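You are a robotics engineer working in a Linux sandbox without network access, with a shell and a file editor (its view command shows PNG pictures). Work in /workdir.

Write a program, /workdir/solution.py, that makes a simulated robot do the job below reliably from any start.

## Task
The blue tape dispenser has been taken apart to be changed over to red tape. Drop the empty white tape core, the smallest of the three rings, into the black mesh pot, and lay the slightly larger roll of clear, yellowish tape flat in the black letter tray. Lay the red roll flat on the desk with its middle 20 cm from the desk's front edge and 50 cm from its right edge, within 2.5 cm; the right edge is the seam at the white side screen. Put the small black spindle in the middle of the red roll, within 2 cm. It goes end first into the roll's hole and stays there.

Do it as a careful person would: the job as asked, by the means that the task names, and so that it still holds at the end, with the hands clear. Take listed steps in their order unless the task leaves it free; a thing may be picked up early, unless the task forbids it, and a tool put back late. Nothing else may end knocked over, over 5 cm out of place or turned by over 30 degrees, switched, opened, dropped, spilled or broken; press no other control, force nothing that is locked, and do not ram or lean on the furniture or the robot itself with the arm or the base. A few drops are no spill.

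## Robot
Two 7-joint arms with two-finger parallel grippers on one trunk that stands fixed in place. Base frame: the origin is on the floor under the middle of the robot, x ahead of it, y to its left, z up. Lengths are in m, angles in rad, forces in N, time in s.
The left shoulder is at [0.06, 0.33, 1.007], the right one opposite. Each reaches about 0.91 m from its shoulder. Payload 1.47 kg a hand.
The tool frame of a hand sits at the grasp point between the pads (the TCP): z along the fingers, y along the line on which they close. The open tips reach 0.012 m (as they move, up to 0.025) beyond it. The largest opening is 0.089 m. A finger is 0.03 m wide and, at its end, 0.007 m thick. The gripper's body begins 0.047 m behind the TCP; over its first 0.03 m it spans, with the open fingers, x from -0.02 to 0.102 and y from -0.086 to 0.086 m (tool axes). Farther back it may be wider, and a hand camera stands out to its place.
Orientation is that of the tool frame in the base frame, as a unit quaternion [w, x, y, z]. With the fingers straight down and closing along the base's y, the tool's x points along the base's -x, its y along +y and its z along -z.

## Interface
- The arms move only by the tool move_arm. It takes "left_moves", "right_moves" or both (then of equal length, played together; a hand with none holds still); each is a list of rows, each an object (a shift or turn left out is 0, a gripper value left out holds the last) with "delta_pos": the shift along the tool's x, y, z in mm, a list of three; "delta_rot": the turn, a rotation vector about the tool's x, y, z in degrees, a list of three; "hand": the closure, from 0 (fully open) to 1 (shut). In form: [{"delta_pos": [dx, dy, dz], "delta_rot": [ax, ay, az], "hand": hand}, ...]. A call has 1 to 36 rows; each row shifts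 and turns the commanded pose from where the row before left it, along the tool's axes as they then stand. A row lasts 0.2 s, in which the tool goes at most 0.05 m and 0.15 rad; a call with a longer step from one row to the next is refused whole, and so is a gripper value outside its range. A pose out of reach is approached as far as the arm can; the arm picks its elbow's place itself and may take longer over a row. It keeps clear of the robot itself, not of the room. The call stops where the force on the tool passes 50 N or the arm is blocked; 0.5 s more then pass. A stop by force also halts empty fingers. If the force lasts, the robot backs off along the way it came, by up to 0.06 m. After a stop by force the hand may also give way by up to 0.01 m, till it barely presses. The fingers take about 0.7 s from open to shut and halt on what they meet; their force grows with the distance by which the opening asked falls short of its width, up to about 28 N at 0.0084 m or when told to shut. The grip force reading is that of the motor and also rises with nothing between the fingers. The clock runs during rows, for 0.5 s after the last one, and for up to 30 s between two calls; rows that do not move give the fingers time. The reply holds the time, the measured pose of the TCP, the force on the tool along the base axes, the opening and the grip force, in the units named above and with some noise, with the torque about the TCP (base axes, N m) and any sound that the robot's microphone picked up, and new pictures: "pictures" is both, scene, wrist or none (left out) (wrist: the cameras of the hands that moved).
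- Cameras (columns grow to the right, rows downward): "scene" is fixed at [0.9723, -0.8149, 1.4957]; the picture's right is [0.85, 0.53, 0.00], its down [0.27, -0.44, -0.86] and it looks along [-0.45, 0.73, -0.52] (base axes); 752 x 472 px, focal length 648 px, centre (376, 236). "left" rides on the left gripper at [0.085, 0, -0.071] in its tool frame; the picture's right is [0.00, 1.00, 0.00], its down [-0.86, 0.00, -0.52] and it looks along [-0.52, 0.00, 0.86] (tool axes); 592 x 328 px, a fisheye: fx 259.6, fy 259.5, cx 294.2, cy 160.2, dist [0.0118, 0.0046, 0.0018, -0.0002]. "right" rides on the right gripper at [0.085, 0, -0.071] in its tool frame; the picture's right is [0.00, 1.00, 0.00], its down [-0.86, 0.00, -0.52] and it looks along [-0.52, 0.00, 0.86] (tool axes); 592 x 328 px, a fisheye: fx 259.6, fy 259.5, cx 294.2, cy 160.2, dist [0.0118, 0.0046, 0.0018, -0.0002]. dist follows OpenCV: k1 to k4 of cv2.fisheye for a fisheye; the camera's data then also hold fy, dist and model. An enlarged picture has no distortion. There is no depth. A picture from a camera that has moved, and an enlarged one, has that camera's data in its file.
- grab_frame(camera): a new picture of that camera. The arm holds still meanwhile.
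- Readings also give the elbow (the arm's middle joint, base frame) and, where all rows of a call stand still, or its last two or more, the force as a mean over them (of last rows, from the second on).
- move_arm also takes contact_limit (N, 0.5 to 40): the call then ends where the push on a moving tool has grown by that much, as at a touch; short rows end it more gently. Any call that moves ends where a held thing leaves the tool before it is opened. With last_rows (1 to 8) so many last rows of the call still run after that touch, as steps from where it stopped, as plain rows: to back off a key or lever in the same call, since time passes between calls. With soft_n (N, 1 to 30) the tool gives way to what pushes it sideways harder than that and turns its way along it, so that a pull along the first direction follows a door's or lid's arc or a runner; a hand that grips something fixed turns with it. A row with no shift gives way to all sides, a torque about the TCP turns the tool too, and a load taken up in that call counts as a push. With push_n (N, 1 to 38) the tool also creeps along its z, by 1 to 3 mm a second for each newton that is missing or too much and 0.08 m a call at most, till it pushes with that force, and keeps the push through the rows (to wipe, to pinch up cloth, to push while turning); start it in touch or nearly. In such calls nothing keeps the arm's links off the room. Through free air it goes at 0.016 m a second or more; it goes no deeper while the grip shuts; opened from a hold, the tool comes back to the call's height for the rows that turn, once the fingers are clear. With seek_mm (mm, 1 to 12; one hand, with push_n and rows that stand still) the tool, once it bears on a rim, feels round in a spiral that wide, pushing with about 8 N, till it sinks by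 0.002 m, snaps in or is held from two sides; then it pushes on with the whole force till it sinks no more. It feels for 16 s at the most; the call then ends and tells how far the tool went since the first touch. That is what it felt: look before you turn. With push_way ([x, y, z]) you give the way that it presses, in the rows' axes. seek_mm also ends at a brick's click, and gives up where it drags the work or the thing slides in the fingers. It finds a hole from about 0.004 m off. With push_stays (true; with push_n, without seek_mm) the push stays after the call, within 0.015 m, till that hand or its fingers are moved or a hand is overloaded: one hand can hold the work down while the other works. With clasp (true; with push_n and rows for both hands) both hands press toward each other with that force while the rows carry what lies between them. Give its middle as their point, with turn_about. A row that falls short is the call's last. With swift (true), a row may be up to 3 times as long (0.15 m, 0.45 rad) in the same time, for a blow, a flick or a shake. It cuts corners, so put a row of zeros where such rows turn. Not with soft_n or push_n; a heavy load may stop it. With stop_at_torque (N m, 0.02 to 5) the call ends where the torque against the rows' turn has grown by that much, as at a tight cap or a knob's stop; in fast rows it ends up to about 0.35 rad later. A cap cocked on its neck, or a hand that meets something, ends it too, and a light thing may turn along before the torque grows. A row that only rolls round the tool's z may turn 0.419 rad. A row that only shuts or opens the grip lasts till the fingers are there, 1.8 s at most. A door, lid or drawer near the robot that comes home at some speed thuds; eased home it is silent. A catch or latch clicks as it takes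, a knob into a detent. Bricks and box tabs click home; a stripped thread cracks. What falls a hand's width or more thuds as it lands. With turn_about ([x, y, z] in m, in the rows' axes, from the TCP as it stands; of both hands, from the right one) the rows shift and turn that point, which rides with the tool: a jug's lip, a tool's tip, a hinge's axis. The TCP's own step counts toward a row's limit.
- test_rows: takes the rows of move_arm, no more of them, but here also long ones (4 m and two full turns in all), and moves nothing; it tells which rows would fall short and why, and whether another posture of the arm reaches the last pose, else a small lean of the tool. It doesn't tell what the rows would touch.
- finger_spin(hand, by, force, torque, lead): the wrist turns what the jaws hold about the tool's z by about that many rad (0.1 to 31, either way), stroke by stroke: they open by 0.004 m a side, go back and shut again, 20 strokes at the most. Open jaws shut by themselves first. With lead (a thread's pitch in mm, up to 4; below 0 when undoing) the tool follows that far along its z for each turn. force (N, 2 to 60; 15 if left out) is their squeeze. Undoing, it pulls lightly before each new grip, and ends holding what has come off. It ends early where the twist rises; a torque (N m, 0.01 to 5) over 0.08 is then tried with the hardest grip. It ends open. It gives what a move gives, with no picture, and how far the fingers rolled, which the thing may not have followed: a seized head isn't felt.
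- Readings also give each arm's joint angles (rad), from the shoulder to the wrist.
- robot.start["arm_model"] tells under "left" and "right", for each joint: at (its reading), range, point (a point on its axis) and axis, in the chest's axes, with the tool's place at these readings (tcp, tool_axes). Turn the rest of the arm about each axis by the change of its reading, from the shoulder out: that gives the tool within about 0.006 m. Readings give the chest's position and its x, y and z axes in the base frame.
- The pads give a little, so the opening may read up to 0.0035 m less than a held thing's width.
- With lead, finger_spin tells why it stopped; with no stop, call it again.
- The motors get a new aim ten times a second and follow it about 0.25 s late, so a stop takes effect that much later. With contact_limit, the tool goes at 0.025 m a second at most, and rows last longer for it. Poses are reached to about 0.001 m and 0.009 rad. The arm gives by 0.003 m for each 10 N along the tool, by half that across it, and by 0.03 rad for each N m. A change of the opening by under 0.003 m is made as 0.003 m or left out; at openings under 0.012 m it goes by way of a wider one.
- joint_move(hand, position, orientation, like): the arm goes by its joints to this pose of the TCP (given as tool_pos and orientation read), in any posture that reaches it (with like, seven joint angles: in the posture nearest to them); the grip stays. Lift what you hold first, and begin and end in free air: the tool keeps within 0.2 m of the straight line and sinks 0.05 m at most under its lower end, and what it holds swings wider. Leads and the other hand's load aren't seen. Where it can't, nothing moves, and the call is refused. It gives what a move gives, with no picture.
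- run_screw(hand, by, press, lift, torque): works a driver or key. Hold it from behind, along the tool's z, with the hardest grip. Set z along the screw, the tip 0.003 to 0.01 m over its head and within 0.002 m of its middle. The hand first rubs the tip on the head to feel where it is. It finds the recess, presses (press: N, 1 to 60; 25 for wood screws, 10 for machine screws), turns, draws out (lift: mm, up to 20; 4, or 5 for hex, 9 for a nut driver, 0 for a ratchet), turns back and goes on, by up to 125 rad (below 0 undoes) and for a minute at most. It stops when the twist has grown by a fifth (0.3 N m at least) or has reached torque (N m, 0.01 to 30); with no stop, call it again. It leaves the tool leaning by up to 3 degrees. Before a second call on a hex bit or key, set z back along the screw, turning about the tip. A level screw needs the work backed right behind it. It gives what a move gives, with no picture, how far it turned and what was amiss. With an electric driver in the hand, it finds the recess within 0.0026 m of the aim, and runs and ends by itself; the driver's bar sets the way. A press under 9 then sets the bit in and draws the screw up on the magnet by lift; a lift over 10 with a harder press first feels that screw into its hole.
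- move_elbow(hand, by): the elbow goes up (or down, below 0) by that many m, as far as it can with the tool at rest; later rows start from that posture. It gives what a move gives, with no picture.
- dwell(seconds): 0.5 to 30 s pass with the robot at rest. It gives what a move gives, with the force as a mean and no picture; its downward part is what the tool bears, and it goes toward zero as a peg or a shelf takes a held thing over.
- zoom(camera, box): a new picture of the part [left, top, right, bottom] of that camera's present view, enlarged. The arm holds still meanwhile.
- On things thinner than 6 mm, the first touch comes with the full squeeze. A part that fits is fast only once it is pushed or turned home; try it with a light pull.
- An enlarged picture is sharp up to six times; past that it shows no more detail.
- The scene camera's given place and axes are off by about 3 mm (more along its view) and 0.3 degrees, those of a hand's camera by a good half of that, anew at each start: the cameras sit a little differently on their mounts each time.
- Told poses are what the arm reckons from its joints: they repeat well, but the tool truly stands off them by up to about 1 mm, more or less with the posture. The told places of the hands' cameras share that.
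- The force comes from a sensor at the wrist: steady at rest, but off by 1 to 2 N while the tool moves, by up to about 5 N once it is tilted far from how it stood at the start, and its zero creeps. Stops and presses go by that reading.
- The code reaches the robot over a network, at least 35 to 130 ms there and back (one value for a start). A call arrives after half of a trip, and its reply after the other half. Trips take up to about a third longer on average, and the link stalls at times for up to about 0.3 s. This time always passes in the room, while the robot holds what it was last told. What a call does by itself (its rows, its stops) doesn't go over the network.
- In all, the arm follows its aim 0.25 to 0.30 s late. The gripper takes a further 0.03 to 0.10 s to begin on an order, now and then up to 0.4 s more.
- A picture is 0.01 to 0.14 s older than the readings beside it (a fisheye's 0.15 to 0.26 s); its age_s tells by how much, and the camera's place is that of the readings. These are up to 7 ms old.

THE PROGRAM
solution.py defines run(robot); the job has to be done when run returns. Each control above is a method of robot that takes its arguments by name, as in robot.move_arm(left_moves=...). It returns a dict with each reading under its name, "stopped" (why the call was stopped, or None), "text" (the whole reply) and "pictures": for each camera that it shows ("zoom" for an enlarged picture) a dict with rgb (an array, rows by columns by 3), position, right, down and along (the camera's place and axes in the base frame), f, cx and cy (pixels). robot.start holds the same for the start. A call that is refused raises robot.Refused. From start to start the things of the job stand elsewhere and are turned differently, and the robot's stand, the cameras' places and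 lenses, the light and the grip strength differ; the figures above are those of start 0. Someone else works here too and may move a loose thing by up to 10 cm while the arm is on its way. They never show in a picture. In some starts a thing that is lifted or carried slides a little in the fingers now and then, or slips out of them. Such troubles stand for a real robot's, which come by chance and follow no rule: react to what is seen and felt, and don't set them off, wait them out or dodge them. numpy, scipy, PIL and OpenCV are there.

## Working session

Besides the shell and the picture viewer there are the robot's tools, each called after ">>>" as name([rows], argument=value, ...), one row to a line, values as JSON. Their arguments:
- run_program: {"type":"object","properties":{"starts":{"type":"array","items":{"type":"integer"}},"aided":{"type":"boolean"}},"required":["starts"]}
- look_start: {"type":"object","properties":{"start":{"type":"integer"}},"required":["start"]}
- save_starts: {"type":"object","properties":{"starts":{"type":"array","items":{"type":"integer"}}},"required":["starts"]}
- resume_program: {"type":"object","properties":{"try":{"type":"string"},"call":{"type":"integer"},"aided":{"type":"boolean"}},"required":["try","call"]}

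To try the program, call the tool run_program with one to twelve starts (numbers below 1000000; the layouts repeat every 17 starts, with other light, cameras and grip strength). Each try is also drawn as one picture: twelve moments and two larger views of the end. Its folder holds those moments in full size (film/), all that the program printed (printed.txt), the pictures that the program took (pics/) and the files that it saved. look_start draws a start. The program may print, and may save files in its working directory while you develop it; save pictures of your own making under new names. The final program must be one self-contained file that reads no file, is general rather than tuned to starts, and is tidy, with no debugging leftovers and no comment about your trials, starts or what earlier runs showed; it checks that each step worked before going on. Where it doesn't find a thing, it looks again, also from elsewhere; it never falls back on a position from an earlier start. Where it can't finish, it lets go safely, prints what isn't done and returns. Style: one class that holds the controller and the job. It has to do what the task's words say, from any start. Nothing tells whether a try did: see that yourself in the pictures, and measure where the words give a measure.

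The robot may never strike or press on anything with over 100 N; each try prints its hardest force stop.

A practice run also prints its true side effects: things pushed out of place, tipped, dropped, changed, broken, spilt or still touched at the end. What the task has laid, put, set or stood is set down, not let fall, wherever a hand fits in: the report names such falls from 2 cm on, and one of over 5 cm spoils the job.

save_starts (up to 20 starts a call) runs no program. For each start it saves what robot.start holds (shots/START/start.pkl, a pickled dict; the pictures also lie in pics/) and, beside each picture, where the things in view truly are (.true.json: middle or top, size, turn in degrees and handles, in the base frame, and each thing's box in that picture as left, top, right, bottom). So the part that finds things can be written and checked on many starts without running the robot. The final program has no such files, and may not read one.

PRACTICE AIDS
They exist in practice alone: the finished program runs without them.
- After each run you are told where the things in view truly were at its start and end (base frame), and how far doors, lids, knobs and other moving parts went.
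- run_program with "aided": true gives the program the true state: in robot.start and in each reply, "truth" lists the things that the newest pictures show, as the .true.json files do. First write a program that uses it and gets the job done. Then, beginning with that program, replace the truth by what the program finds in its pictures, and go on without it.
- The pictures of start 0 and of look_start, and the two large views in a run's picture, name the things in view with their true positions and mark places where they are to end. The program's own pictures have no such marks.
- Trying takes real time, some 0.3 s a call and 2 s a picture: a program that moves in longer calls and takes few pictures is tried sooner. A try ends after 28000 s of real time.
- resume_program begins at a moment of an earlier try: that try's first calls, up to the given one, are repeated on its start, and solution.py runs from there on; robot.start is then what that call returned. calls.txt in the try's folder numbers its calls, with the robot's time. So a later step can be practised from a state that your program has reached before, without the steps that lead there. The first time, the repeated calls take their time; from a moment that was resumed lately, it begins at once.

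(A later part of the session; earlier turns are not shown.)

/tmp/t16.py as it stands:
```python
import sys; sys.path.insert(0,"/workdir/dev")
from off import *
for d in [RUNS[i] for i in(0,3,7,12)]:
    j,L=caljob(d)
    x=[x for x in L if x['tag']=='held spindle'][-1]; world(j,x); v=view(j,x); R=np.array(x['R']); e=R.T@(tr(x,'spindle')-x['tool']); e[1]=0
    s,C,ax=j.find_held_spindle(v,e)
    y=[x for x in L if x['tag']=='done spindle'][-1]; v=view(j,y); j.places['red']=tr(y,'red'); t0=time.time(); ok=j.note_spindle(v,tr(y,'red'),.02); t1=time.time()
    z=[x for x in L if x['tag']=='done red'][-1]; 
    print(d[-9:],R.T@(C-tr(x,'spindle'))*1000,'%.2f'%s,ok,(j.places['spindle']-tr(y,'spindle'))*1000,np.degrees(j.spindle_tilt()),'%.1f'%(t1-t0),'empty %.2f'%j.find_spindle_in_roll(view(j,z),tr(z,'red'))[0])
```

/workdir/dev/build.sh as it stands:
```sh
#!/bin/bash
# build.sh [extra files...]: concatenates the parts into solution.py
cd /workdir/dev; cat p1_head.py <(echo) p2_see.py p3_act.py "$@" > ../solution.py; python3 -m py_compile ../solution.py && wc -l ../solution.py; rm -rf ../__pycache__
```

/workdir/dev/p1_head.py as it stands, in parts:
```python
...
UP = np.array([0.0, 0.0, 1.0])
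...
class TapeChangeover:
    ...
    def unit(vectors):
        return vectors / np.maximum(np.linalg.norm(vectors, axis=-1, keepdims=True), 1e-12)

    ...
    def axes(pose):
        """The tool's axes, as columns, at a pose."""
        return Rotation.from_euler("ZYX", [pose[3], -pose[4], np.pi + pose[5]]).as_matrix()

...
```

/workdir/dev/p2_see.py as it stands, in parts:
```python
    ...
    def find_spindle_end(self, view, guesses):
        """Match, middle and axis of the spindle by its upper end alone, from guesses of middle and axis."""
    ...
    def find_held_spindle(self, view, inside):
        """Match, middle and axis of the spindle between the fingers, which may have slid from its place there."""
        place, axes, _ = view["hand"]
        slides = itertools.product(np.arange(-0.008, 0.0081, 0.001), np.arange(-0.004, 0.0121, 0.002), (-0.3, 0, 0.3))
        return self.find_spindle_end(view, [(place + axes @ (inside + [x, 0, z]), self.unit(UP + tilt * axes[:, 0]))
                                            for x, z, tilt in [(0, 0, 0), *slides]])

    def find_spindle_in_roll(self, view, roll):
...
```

View /tmp/a.png

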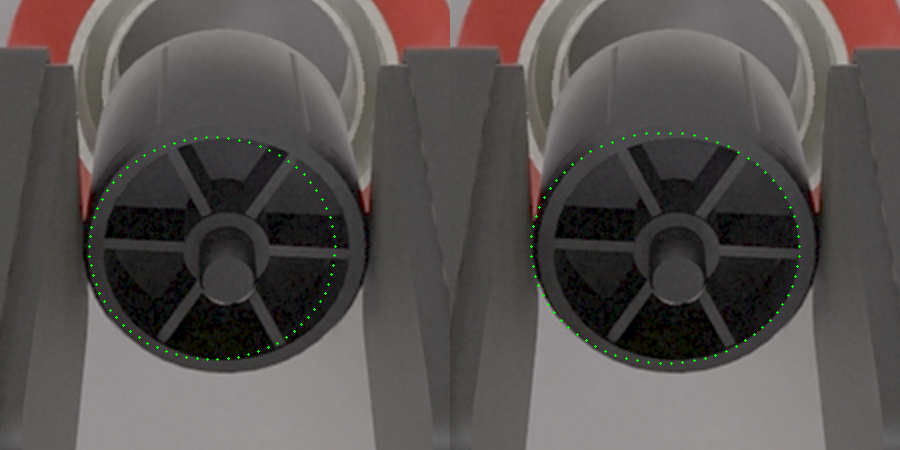

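```bash
cd /workdir; python3 - <<'E'
s=open('dev/p2_see.py').read()
s=s.replace('''        slides = itertools.product(np.arange(-0.008, 0.0081, 0.001), np.arange(-0.004, 0.0121, 0.002), (-0.3, 0, 0.3))
        return self.find_spindle_end(view, [(place + axes @ (inside + [x, 0, z]), self.unit(UP + tilt * axes[:, 0]))
                                            for x, z, tilt in [(0, 0, 0), *slides]])
''','''        slides = itertools.product(np.arange(-0.008, 0.0081, 0.001), np.arange(-0.0016, 0.0017, 0.0008),
                                   np.arange(-0.003, 0.0121, 0.003), (-0.3, 0, 0.3))
        return self.find_spindle_end(view, [(place + axes @ (inside + slide), self.unit(UP + tilt * axes[:, 0]))
                                            for *slide, tilt in [(0, 0, 0, 0), *slides]])
''')
open('dev/p2_see.py','w').write(s)
E
python3 /tmp/t16.py; dev/build.sh debug.py
```

```text
05_start0 [1.33 0.32 0.26] 0.90 True [ 0.63 -0.34 -0.49] 0.0 0.8 empty 0.00
09_start3 [-0.44  0.6  -0.16] 0.90 True [-1.44  0.13 -0.42] 0.0 0.8 empty 0.00
09_start7 [ 0.24  1.46 -0.28] 0.81 True [ 0.2  -0.87  0.66] 0.0 0.8 empty 0.00
start1032 [ 0.76  1.08 -0.03] 0.92 True [-0.36 -1.16 -0.21] 29.802965273237614 0.9 empty 0.00
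1213 ../solution.py
```

>>> run_program(starts=[2000,2001,2002,2003])

```text
start 2000: the program ran to its end; ended at 234 s after 138 calls; force stops 0; side effects: none; picture: runs/011_start2000/film.png
truly, at the start (base frame, m): empty tape core middle [0.444, 0.195, 0.756], turned -91.0 degrees; pen pot middle [0.564, 0.335, 0.799], turned 17.0 degrees; clear tape roll middle [0.801, -0.022, 0.756], turned -90.0 degrees; letter tray middle [0.64, -0.2, 0.782], turned -90.0 degrees; red marking tape middle [0.492, 0.063, 0.756], turned 35.0 degrees; middle desk top [0.69, 0.13, 0.75], turned -90.0 degrees; tape spindle middle [0.739, 0.199, 0.765], turned -14.0 degrees
truly, at the end (base frame, m): empty tape core middle [0.562, 0.335, 0.76], turned -72.0 degrees; pen pot middle [0.564, 0.335, 0.799], turned 17.0 degrees; clear tape roll middle [0.644, -0.201, 0.76], turned -70.0 degrees; letter tray middle [0.64, -0.2, 0.782], turned -90.0 degrees; red marking tape middle [0.602, 0.088, 0.756], turned 44.0 degrees; middle desk top [0.69, 0.13, 0.75], turned -90.0 degrees; tape spindle middle [0.601, 0.088, 0.765], turned -28.0 degrees; stapler arm middle [0.531, -0.601, 0.791], turned to -0.0 degrees (shut 0.0, open 9.0); eraser middle [0.54, 0.53, 0.756], turned -90.0 degrees; stapler middle [0.53, -0.6, 0.766], turned -20.0 degrees
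truly, parts that move: stapler arm turns from 0 (shut) to 9 (open) degrees: -0 at the start, -0 to -0 on the way, -0 at the end; front right aerial turns from 0 (shut) to -75 (open) degrees: -16.2 at the start, -16.2 to -16.2 on the way, -16.2 at the end; pairing button slides from 0 (shut) to 2 (open) mm: -0 at the start, -0 to -0 on the way, -0 at the end; wi-fi button slides from 0 (shut) to 2 (open) mm: -0 at the start, -0 to -0 on the way, -0 at the end; right aerial turns from 0 (shut) to -75 (open) degrees: -5.1 at the start, -5.1 to -5.1 on the way, -5.1 at the end; router power button slides from 0 (shut) to 2 (open) mm: -0 at the start, -0 to -0 on the way, -0 at the end; tape end slides from 0 (shut) to 90 (open) mm: 0 at the start, 0 to 0 on the way, -0 at the end; cable flap turns from 0 (shut) to 100 (open) degrees: 27 at the start, 27 to 27 on the way, 27 at the end
All four steps are done.

start 2001: the program ran to its end; ended at 254 s after 138 calls; force stops 0; side effects: none; picture: runs/011_start2001/film.png
truly, at the start (base frame, m): empty tape core middle [0.426, 0.094, 0.756], turned -155.0 degrees; pen pot middle [0.681, 0.56, 0.799], turned -43.0 degrees; clear tape roll middle [0.751, -0.022, 0.756], turned -90.0 degrees; letter tray middle [0.485, -0.186, 0.782], turned 85.0 degrees; red marking tape middle [0.471, 0.166, 0.756], turned 94.0 degrees; middle desk top [0.64, 0.13, 0.75], turned -90.0 degrees; tape spindle middle [0.607, 0.066, 0.765], turned 4.0 degrees; eraser middle [0.49, 0.53, 0.756], turned -90.0 degrees
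truly, at the end (base frame, m): empty tape core middle [0.681, 0.559, 0.76], turned -89.0 degrees; pen pot middle [0.681, 0.56, 0.799], turned -43.0 degrees; clear tape roll middle [0.484, -0.185, 0.76], turned -75.0 degrees; letter tray middle [0.485, -0.186, 0.782], turned 85.0 degrees; red marking tape middle [0.55, 0.089, 0.756], turned 89.0 degrees; middle desk top [0.64, 0.13, 0.75], turned -90.0 degrees; tape spindle middle [0.55, 0.089, 0.765], turned 24.0 degrees; stapler arm middle [0.481, -0.601, 0.791], turned to -0.0 degrees (shut 0.0, open 9.0); eraser middle [0.49, 0.53, 0.756], turned -90.0 degrees; stapler middle [0.48, -0.6, 0.766], turned -20.0 degrees; pen middle [0.58, -0.7, 0.755], turned -65.0 degrees; highlighter middle [0.64, -0.6, 0.759], turned -10.0 degrees
truly, parts that move: stapler arm turns from 0 (shut) to 9 (open) degrees: -0 at the start, -0 to -0 on the way, -0 at the end; front right aerial turns from 0 (shut) to -75 (open) degrees: -16.2 at the start, -16.2 to -16.2 on the way, -16.2 at the end; pairing button slides from 0 (shut) to 2 (open) mm: -0 at the start, -0 to -0 on the way, -0 at the end; wi-fi button slides from 0 (shut) to 2 (open) mm: -0 at the start, -0 to -0 on the way, -0 at the end; right aerial turns from 0 (shut) to -75 (open) degrees: -5.1 at the start, -5.1 to -5.1 on the way, -5.1 at the end; router power button slides from 0 (shut) to 2 (open) mm: -0 at the start, -0 to -0 on the way, -0 at the end; tape end slides from 0 (shut) to 90 (open) mm: 0 at the start, 0 to 0 on the way, 0 at the end; cable flap turns from 0 (shut) to 100 (open) degrees: 27 at the start, 27 to 27 on the way, 27 at the end
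All four steps are done.

start 2002: the program ran to its end; ended at 239 s after 136 calls; force stops 0; side effects: none; picture: runs/011_start2002/film.png
truly, at the start (base frame, m): empty tape core middle [0.654, -0.102, 0.756], turned -45.0 degrees; pen pot middle [0.611, 0.159, 0.799], turned -56.0 degrees; clear tape roll middle [0.801, -0.122, 0.756], turned -90.0 degrees; letter tray middle [0.64, -0.3, 0.782], turned -90.0 degrees; red marking tape middle [0.724, 0.285, 0.756], turned 36.0 degrees; middle desk top [0.69, 0.03, 0.75], turned -90.0 degrees; tape spindle middle [0.681, -0.016, 0.765], turned -31.0 degrees
truly, at the end (base frame, m): empty tape core middle [0.611, 0.158, 0.76], turned 5.0 degrees; pen pot middle [0.611, 0.159, 0.799], turned -56.0 degrees; clear tape roll middle [0.641, -0.3, 0.76], turned -43.0 degrees; letter tray middle [0.64, -0.3, 0.782], turned -90.0 degrees; red marking tape middle [0.602, -0.013, 0.756], turned 3.0 degrees; middle desk top [0.69, 0.03, 0.75], turned -90.0 degrees; tape spindle middle [0.602, -0.013, 0.765], turned -34.0 degrees; eraser middle [0.54, 0.43, 0.756], turned -90.0 degrees; stapler arm middle [0.531, -0.701, 0.791], turned to -0.0 degrees (shut 0.0, open 9.0); stapler middle [0.53, -0.7, 0.766], turned -20.0 degrees
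truly, parts that move: stapler arm turns from 0 (shut) to 9 (open) degrees: -0 at the start, -0 to -0 on the way, -0 at the end; front right aerial turns from 0 (shut) to -75 (open) degrees: -16.2 at the start, -16.2 to -16.2 on the way, -16.2 at the end; wi-fi button slides from 0 (shut) to 2 (open) mm: -0 at the start, -0 to -0 on the way, -0 at the end; pairing button slides from 0 (shut) to 2 (open) mm: -0 at the start, -0 to -0 on the way, -0 at the end; router power button slides from 0 (shut) to 2 (open) mm: -0 at the start, -0 to -0 on the way, -0 at the end; right aerial turns from 0 (shut) to -75 (open) degrees: -5.1 at the start, -5.1 to -5.1 on the way, -5.1 at the end; cable flap turns from 0 (shut) to 100 (open) degrees: 27 at the start, 27 to 27 on the way, 27 at the end; tape end slides from 0 (shut) to 90 (open) mm: 0 at the start, 0 to 0 on the way, 0 at the end
All four steps are done.

start 2003: the program ran to its end; ended at 287 s after 167 calls; force stops 0; side effects: none; picture: runs/011_start2003/film.png
truly, at the start (base frame, m): empty tape core middle [0.391, -0.023, 0.756], turned -22.0 degrees; pen pot middle [0.438, 0.204, 0.799], turned -95.0 degrees; clear tape roll middle [0.751, -0.072, 0.756], turned -90.0 degrees; letter tray middle [0.531, -0.26, 0.782], turned 88.0 degrees; red marking tape middle [0.709, 0.211, 0.756], turned -94.0 degrees; middle desk top [0.64, 0.08, 0.75], turned -90.0 degrees; tape spindle middle [0.664, 0.113, 0.765], turned 91.0 degrees
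truly, at the end (base frame, m): empty tape core middle [0.438, 0.205, 0.76], turned -7.0 degrees; pen pot middle [0.438, 0.204, 0.799], turned -95.0 degrees; clear tape roll middle [0.53, -0.26, 0.76], turned -102.0 degrees; letter tray middle [0.531, -0.26, 0.782], turned 88.0 degrees; red marking tape middle [0.553, 0.039, 0.756], turned -115.0 degrees; middle desk top [0.64, 0.08, 0.75], turned -90.0 degrees; tape spindle middle [0.553, 0.039, 0.765], turned 82.0 degrees; stapler arm middle [0.481, -0.65, 0.791], turned to -0.0 degrees (shut 0.0, open 9.0); eraser middle [0.49, 0.48, 0.756], turned -90.0 degrees; stapler middle [0.48, -0.65, 0.766], turned -20.0 degrees; highlighter middle [0.64, -0.65, 0.759], turned -10.0 degrees
truly, parts that move: stapler arm turns from 0 (shut) to 9 (open) degrees: -0 at the start, -0 to -0 on the way, -0 at the end; front right aerial turns from 0 (shut) to -75 (open) degrees: -16.2 at the start, -16.2 to -16.2 on the way, -16.2 at the end; pairing button slides from 0 (shut) to 2 (open) mm: -0 at the start, -0 to -0 on the way, -0 at the end; wi-fi button slides from 0 (shut) to 2 (open) mm: -0 at the start, -0 to -0 on the way, -0 at the end; right aerial turns from 0 (shut) to -75 (open) degrees: -5.1 at the start, -5.1 to -5.1 on the way, -5.1 at the end; router power button slides from 0 (shut) to 2 (open) mm: -0 at the start, -0 to -0 on the way, -0 at the end; left aerial turns from 0 (shut) to -75 (open) degrees: -11.8 at the start, -11.8 to -11.8 on the way, -11.8 at the end; cable flap turns from 0 (shut) to 100 (open) degrees: 27 at the start, 27 to 27 on the way, 27 at the end
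Looking again, because the clear is not to be seen.
All four steps are done.
```

```bash
cd /workdir; mkdir -p dev/keep; cat dev/p1_head.py <(echo) dev/p2_see.py dev/p3_act.py > dev/keep/v1.py
cut -c1-230 runs/011_start2003/trace.txt | grep -v "^[0-9]* *gap" | head -70; grep -h "gap" runs/011_start2003/trace.txt | cut -c1-200 | tail -4
```

```text
23 #26 p16 find_front () -> (0.3520 0.0000)
23 #26 p16 find_tray ([0.602, 0.05, 0.75] 0.5500) -> ([0.5294, -0.2607, 1.5356] 0.7359)
23 #26 p16 find_pot ([0.602, 0.05, 0.75] 0.6000) -> ([0.438, 0.2032] 0.3197)
23 #26 p16 find_seam () -> -0.4610
36 #29 p17 find_spindles ([0.6642, 0.1115, 0.765] 0.0300 (0.0000 0.4500 1.5708)) -> ((0.6322 [0.6635, 0.113, 0.765] [0.0, 0.0, 1.0]) (0.4017 [0.6654, 0.1134, 0.7646] [-0.43, -0.0655, 0.9004]) (0.3872 [0.6652, 0.1143, 0.7646] [-0.3
36 #29 p17 survey ((0.0000 0.0000)) -> None
36     {red:[0.7094, 0.2106, 0.756] core:[0.391, -0.0249, 0.756] spindle:[0.6635, 0.113, 0.765]} [0.0, 0.0, 1.0] {left:[0.0005, 0.0022, -0.0013] right:[-0.002, 0.0007, 0.0037]}
44 #32 p18 find_rings ([0.391, -0.0249, 0.756] 0.1300) -> ((0.9895 core [0.3908, -0.024, 0.756]))
44 #32 p18 look_at (left core 0.1300) -> 0.0009
51 #35 p19 find_rings ([0.3908, -0.024, 0.756] 0.0200) -> ((0.8710 core [0.3906, -0.0242, 0.756]))
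51 #35 p19 look_at (left core 0.0200) -> 0.0003
57 #38 p19 take (core False) -> (left [0.0, 0.0, 0.0199] [0.438, 0.2032, 0.8739, -0.3238, 0.0, 0.0])
62 #39 p19 carry (left core [0.0, 0.0, 0.0199] [0.438, 0.2032, 0.9239, -0.3238, 0.0, 0.0]) -> None
66   SOUND heard: thud
75 #48 p21 find_rings ([0.4371, 0.2041] 0.0250) -> ((0.9996 core [0.437, 0.2055, 0.76]))
75 #48 p21 do_step (core) -> None
75 do_step RAISED the clear is not to be seen
75 #48 p21 put_back () -> None
97 #73 p37 find_tray ([0.602, 0.05, 0.75] 0.5500) -> ([0.5293, -0.2605, 1.5353] 0.7609)
97 #73 p37 find_pot ([0.602, 0.05, 0.75] 0.6000) -> ([0.4382, 0.2052] 0.3954)
110 #76 p38 find_spindles ([0.6639, 0.1129, 0.765] 0.0300 (0.0000 0.4500 1.5708)) -> ((0.6354 [0.6637, 0.1128, 0.765] [0.0, 0.0, 1.0]) (0.6352 [0.6637, 0.1128, 0.765] [0.0, 0.0, 1.0]) (0.4020 [0.6656, 0.1131, 0.7646] [-0.4326, -0.
110 #76 p38 survey ((0.0400 -0.0700)) -> None
110     {red:[0.7082, 0.2095, 0.756] core:[0.4382, 0.2049, 0.76] clear:[0.7508, -0.0719, 0.756] spindle:[0.6637, 0.1128, 0.765]} [0.0, 0.0, 1.0] {left:[0.001, 0.0021, -0.0016] right:[-0.0023, 0.0005, 0.0037]}
123 #80 p39 find_rings ([0.7508, -0.0719, 0.756] 0.1300) -> ((0.8494 clear [0.752, -0.0718, 0.756]))
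123 #80 p39 look_at (right clear 0.1300) -> 0.0012
130 #83 p40 find_rings ([0.752, -0.0718, 0.756] 0.0200) -> ((0.9001 clear [0.7519, -0.0716, 0.756]))
130 #83 p40 look_at (right clear 0.0200) -> 0.0002
136 #86 p40 take (clear False) -> (right [-0.003, 0.0, 0.0227] [0.526, -0.261, 0.7827, 0.1471, 0.2793, 0.0])
146 #88 p40 carry (right clear [-0.003, 0.0, 0.0227] [0.526, -0.261, 0.8077, 0.1471, 0.2793, 0.0]) -> None
151   stopped 90 stopped in row 14 (right hand): the force on the tool changed by as much as was asked; the commanded pose now lies on the row's line, as far along as 
151 #90 p40 touch_down (right [0.526, -0.261, 0.7827, 0.1471, 0.2793, 0.0]) -> -0.0002
156 #94 p41 find_rings ([0.5293, -0.2605, 0.76] 0.0400) -> ((0.9921 clear [0.5301, -0.2606, 0.76]))
156 #94 p41 look_at (right clear 0.0400) -> 0.0008
156 #94 p41 do_step (clear) -> None
168 #100 p42 find_rings ([0.7082, 0.2095, 0.756] 0.1300) -> ((0.9954 red [0.7096, 0.2096, 0.756]))
168 #100 p42 look_at (left red 0.1300) -> 0.0015
175 #103 p43 find_rings ([0.7096, 0.2096, 0.756] 0.0200) -> ((0.9737 red [0.7097, 0.2097, 0.756]))
175 #103 p43 look_at (left red 0.0200) -> 0.0002
180 #105 p43 take (red False) -> (left [0.0, 0.0, 0.0186] [0.552, 0.039, 0.7746, -0.5341, 0.0, 0.0])
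187 #107 p43 carry (left red [0.0, 0.0, 0.0186] [0.552, 0.039, 0.7996, -0.5341, 0.0, 0.0]) -> None
191   stopped 109 stopped in row 12 (left hand): the force on the tool changed by as much as was asked; the commanded pose now lies on the row's line, as far along as t
191 #109 p43 touch_down (left [0.552, 0.039, 0.7746, -0.5341, 0.0, 0.0]) -> -0.0006
197 #113 p44 find_rings ([0.552, 0.039, 0.756] 0.0400) -> ((0.9988 red [0.5513, 0.0395, 0.756]))
197 #113 p44 look_at (left red 0.0400) -> 0.0008
197 #113 p44 do_step (red) -> None
205 #118 p45 find_spindles ([0.6637, 0.1128, 0.765] 0.1300 (0.0000 0.4500 1.5708)) -> ((0.7220 [0.6639, 0.1121, 0.765] [0.0, 0.0, 1.0]) (0.5743 [0.6658, 0.1125, 0.7646] [-0.4338, -0.0324, 0.9004]) (0.5692 [0.6655, 0.1113, 0.7646] 
205 #118 p45 look_at (left spindle 0.1300) -> 0.0008
212 #121 p46 find_spindles ([0.6639, 0.1121, 0.765] 0.0200 (0.0000 0.4500 1.5708)) -> ((0.6991 [0.6638, 0.1117, 0.765] [0.0, 0.0, 1.0]) (0.3966 [0.664, 0.1119, 0.7646] [-0.3826, 0.2069, 0.9004]) (0.3175 [0.6647, 0.1124, 0.7646] [-
212 #121 p46 look_at (left spindle 0.0200) -> 0.0004
219 #124 p46 take (spindle False) -> (left [0.0, 0.0, 0.0234] [0.5513, 0.0395, 0.7884, -0.534, 0.0, 0.0])
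222 #125 p46 carry (left spindle [0.0, 0.0, 0.0234] [0.5169, 0.0598, 0.8184, -0.534, 0.0, 0.0] (red)) -> None
222 #126 p47 find_held_spindle ([0.0, 0.0, 0.0234]) -> (0.9201 [0.5179, 0.0591, 0.7947] [0.0029, -0.0006, 1.0])
222 #126 p47 find_rings ([0.5513, 0.0395, 0.756] 0.0150) -> ((0.9985 red [0.5517, 0.0392, 0.756]))
222 #126 p47 seat_pose (left [0.0, 0.0, 0.0234]) -> ([0.5508, 0.0396, 0.7885, -0.5365, 0.0018, 0.0049] [0.0009, -0.0, 0.0235])
231   stopped 130 stopped in row 7 (left hand): the force on the tool changed by as much as was asked; the commanded pose now lies on the row's line, as far along as th
231 #130 p47 touch_down (left [0.5508, 0.0396, 0.7885, -0.5365, 0.0018, 0.0049]) -> 0.0054
241 #136 p48 find_rings ([0.5517, 0.0392, 0.756] 0.0200) -> ((0.7273 red [0.5525, 0.0378, 0.756]))
241 #136 p48 find_spindle_in_roll ([0.5525, 0.0378, 0.756]) -> (0.8573 [0.5524, 0.0377, 0.766] [0.0, 0.0, 1.0])
241 #136 p48 look_at (left spindle 0.0200) -> 0.0016
241 #136 p48 push_home (left [0.5508, 0.0396, 0.7885, -0.5365, 0.0018, 0.0049]) -> True
241 #136 p48 do_step (spindle) -> None
270 #163 p64 find_tray ([0.602, 0.05, 0.75] 0.5500) -> ([0.5319, -0.2606, 1.5447] 0.8281)
270 #163 p64 find_pot ([0.602, 0.05, 0.75] 0.6000) -> ([0.4386, 0.203] 0.5519)
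283 #166 p65 find_rings ([0.5534, 0.0384, 0.756] 0.0200) -> ((0.7677 red [0.5526, 0.0372, 0.756]))
283 #166 p65 find_spindle_in_roll ([0.5526, 0.0372, 0.756]) -> (0.8340 [0.5526, 0.0371, 0.7659] [0.0, 0.0, 1.0])
283 #166 p65 survey ((-0.0500 0.1000)) -> None
283     {core:[0.4383, 0.2052, 0.76] clear:[0.5304, -0.2614, 0.76] red:[0.5526, 0.0372, 0.756] spindle:[0.5526, 0.0371, 0.7659]} [0.0, 0.0, 1.0] {left:[0.0008, 0.0022, -0.0013] right:[-0.002, 0.0003, 0.0038]}
219     gap 0.0236 [0.6636, 0.1117, 0.7889, -0.3477, 0.0046, -0.0032] [-0.4, -0.3, 0.5] [0.33, 0.782, 0.021, 1.429, -0.016, 0.925, 0.009]
222     gap 0.0236 [0.5171, 0.0595, 0.8182, -0.5365, -0.0011, 0.0039] [-0.1, -0.1, 0.2] [0.443, 0.398, 0.098, 1.976, -0.059, 0.771, 0.04]
231     gap 0.0236 [0.5519, 0.0396, 0.7939, -0.5366, 0.0031, 0.0112] [-0.3, -0.6, 0.7] [0.459, 0.553, 0.087, 1.808, -0.08, 0.78, 0.056]
241     gap 0.0388 [0.5513, 0.04, 0.8899, -0.5341, 0.0056, 0.0098] [-0.1, -0.6, -0.3] [0.447, 0.405, 0.105, 1.738, -0.059, 0.997, 0.04]
```

View /workdir/runs/011_start2003/film.png

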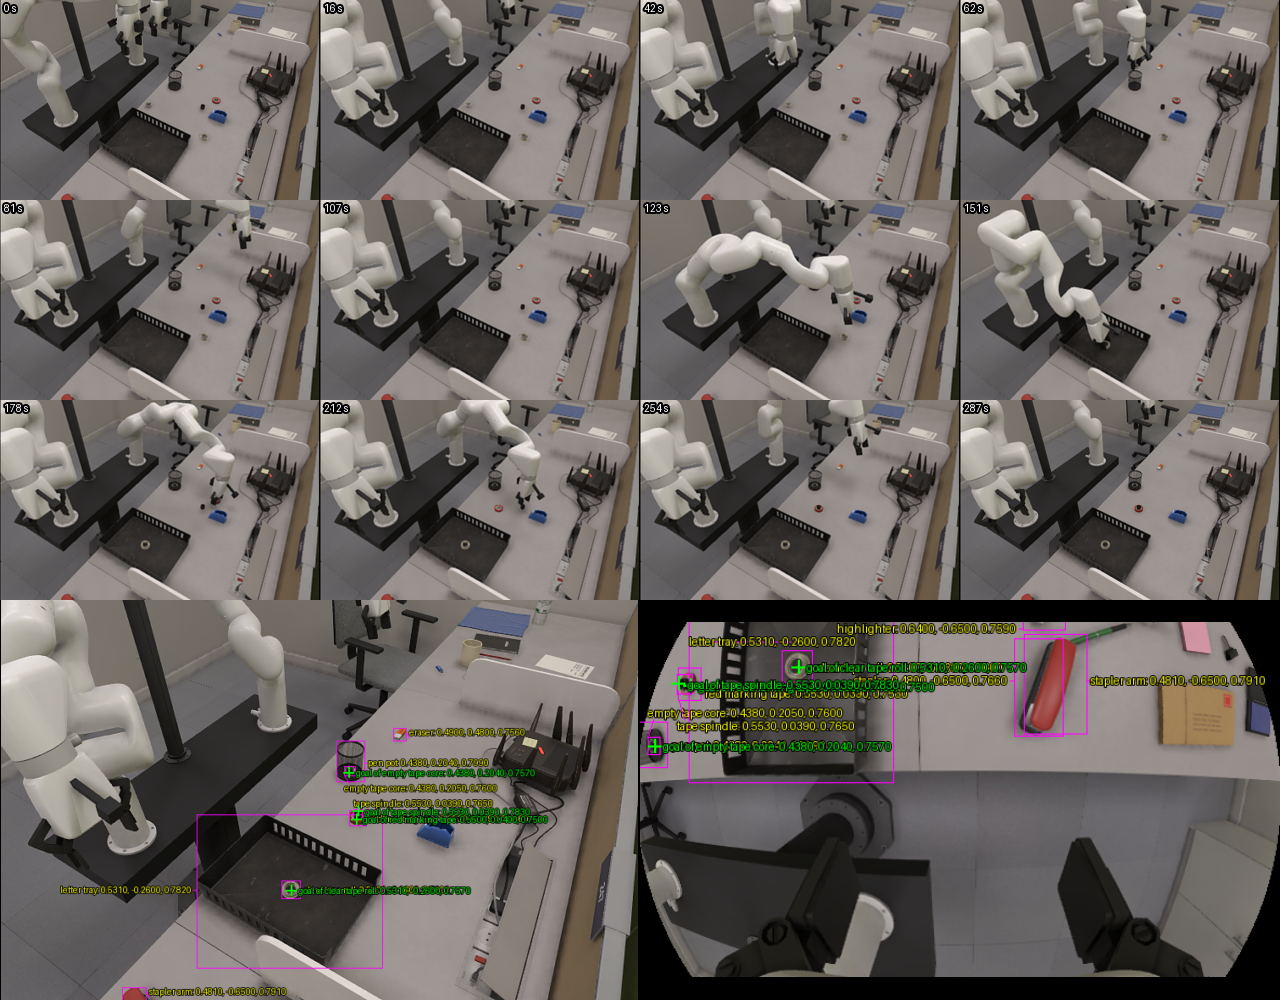

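```bash
cd /workdir; ls; ls dev; wc -l dev/p*.py
```

```text
dev
pics
runs
shots
solution.py
start0
tab.py
base.py
build.sh
debug.py
gv.py
keep
off.py
p1_head.py
p2_see.py
p3_act.py
util.py
v0.py
  263 dev/p1_head.py
  351 dev/p2_see.py
  540 dev/p3_act.py
 1154 total
```

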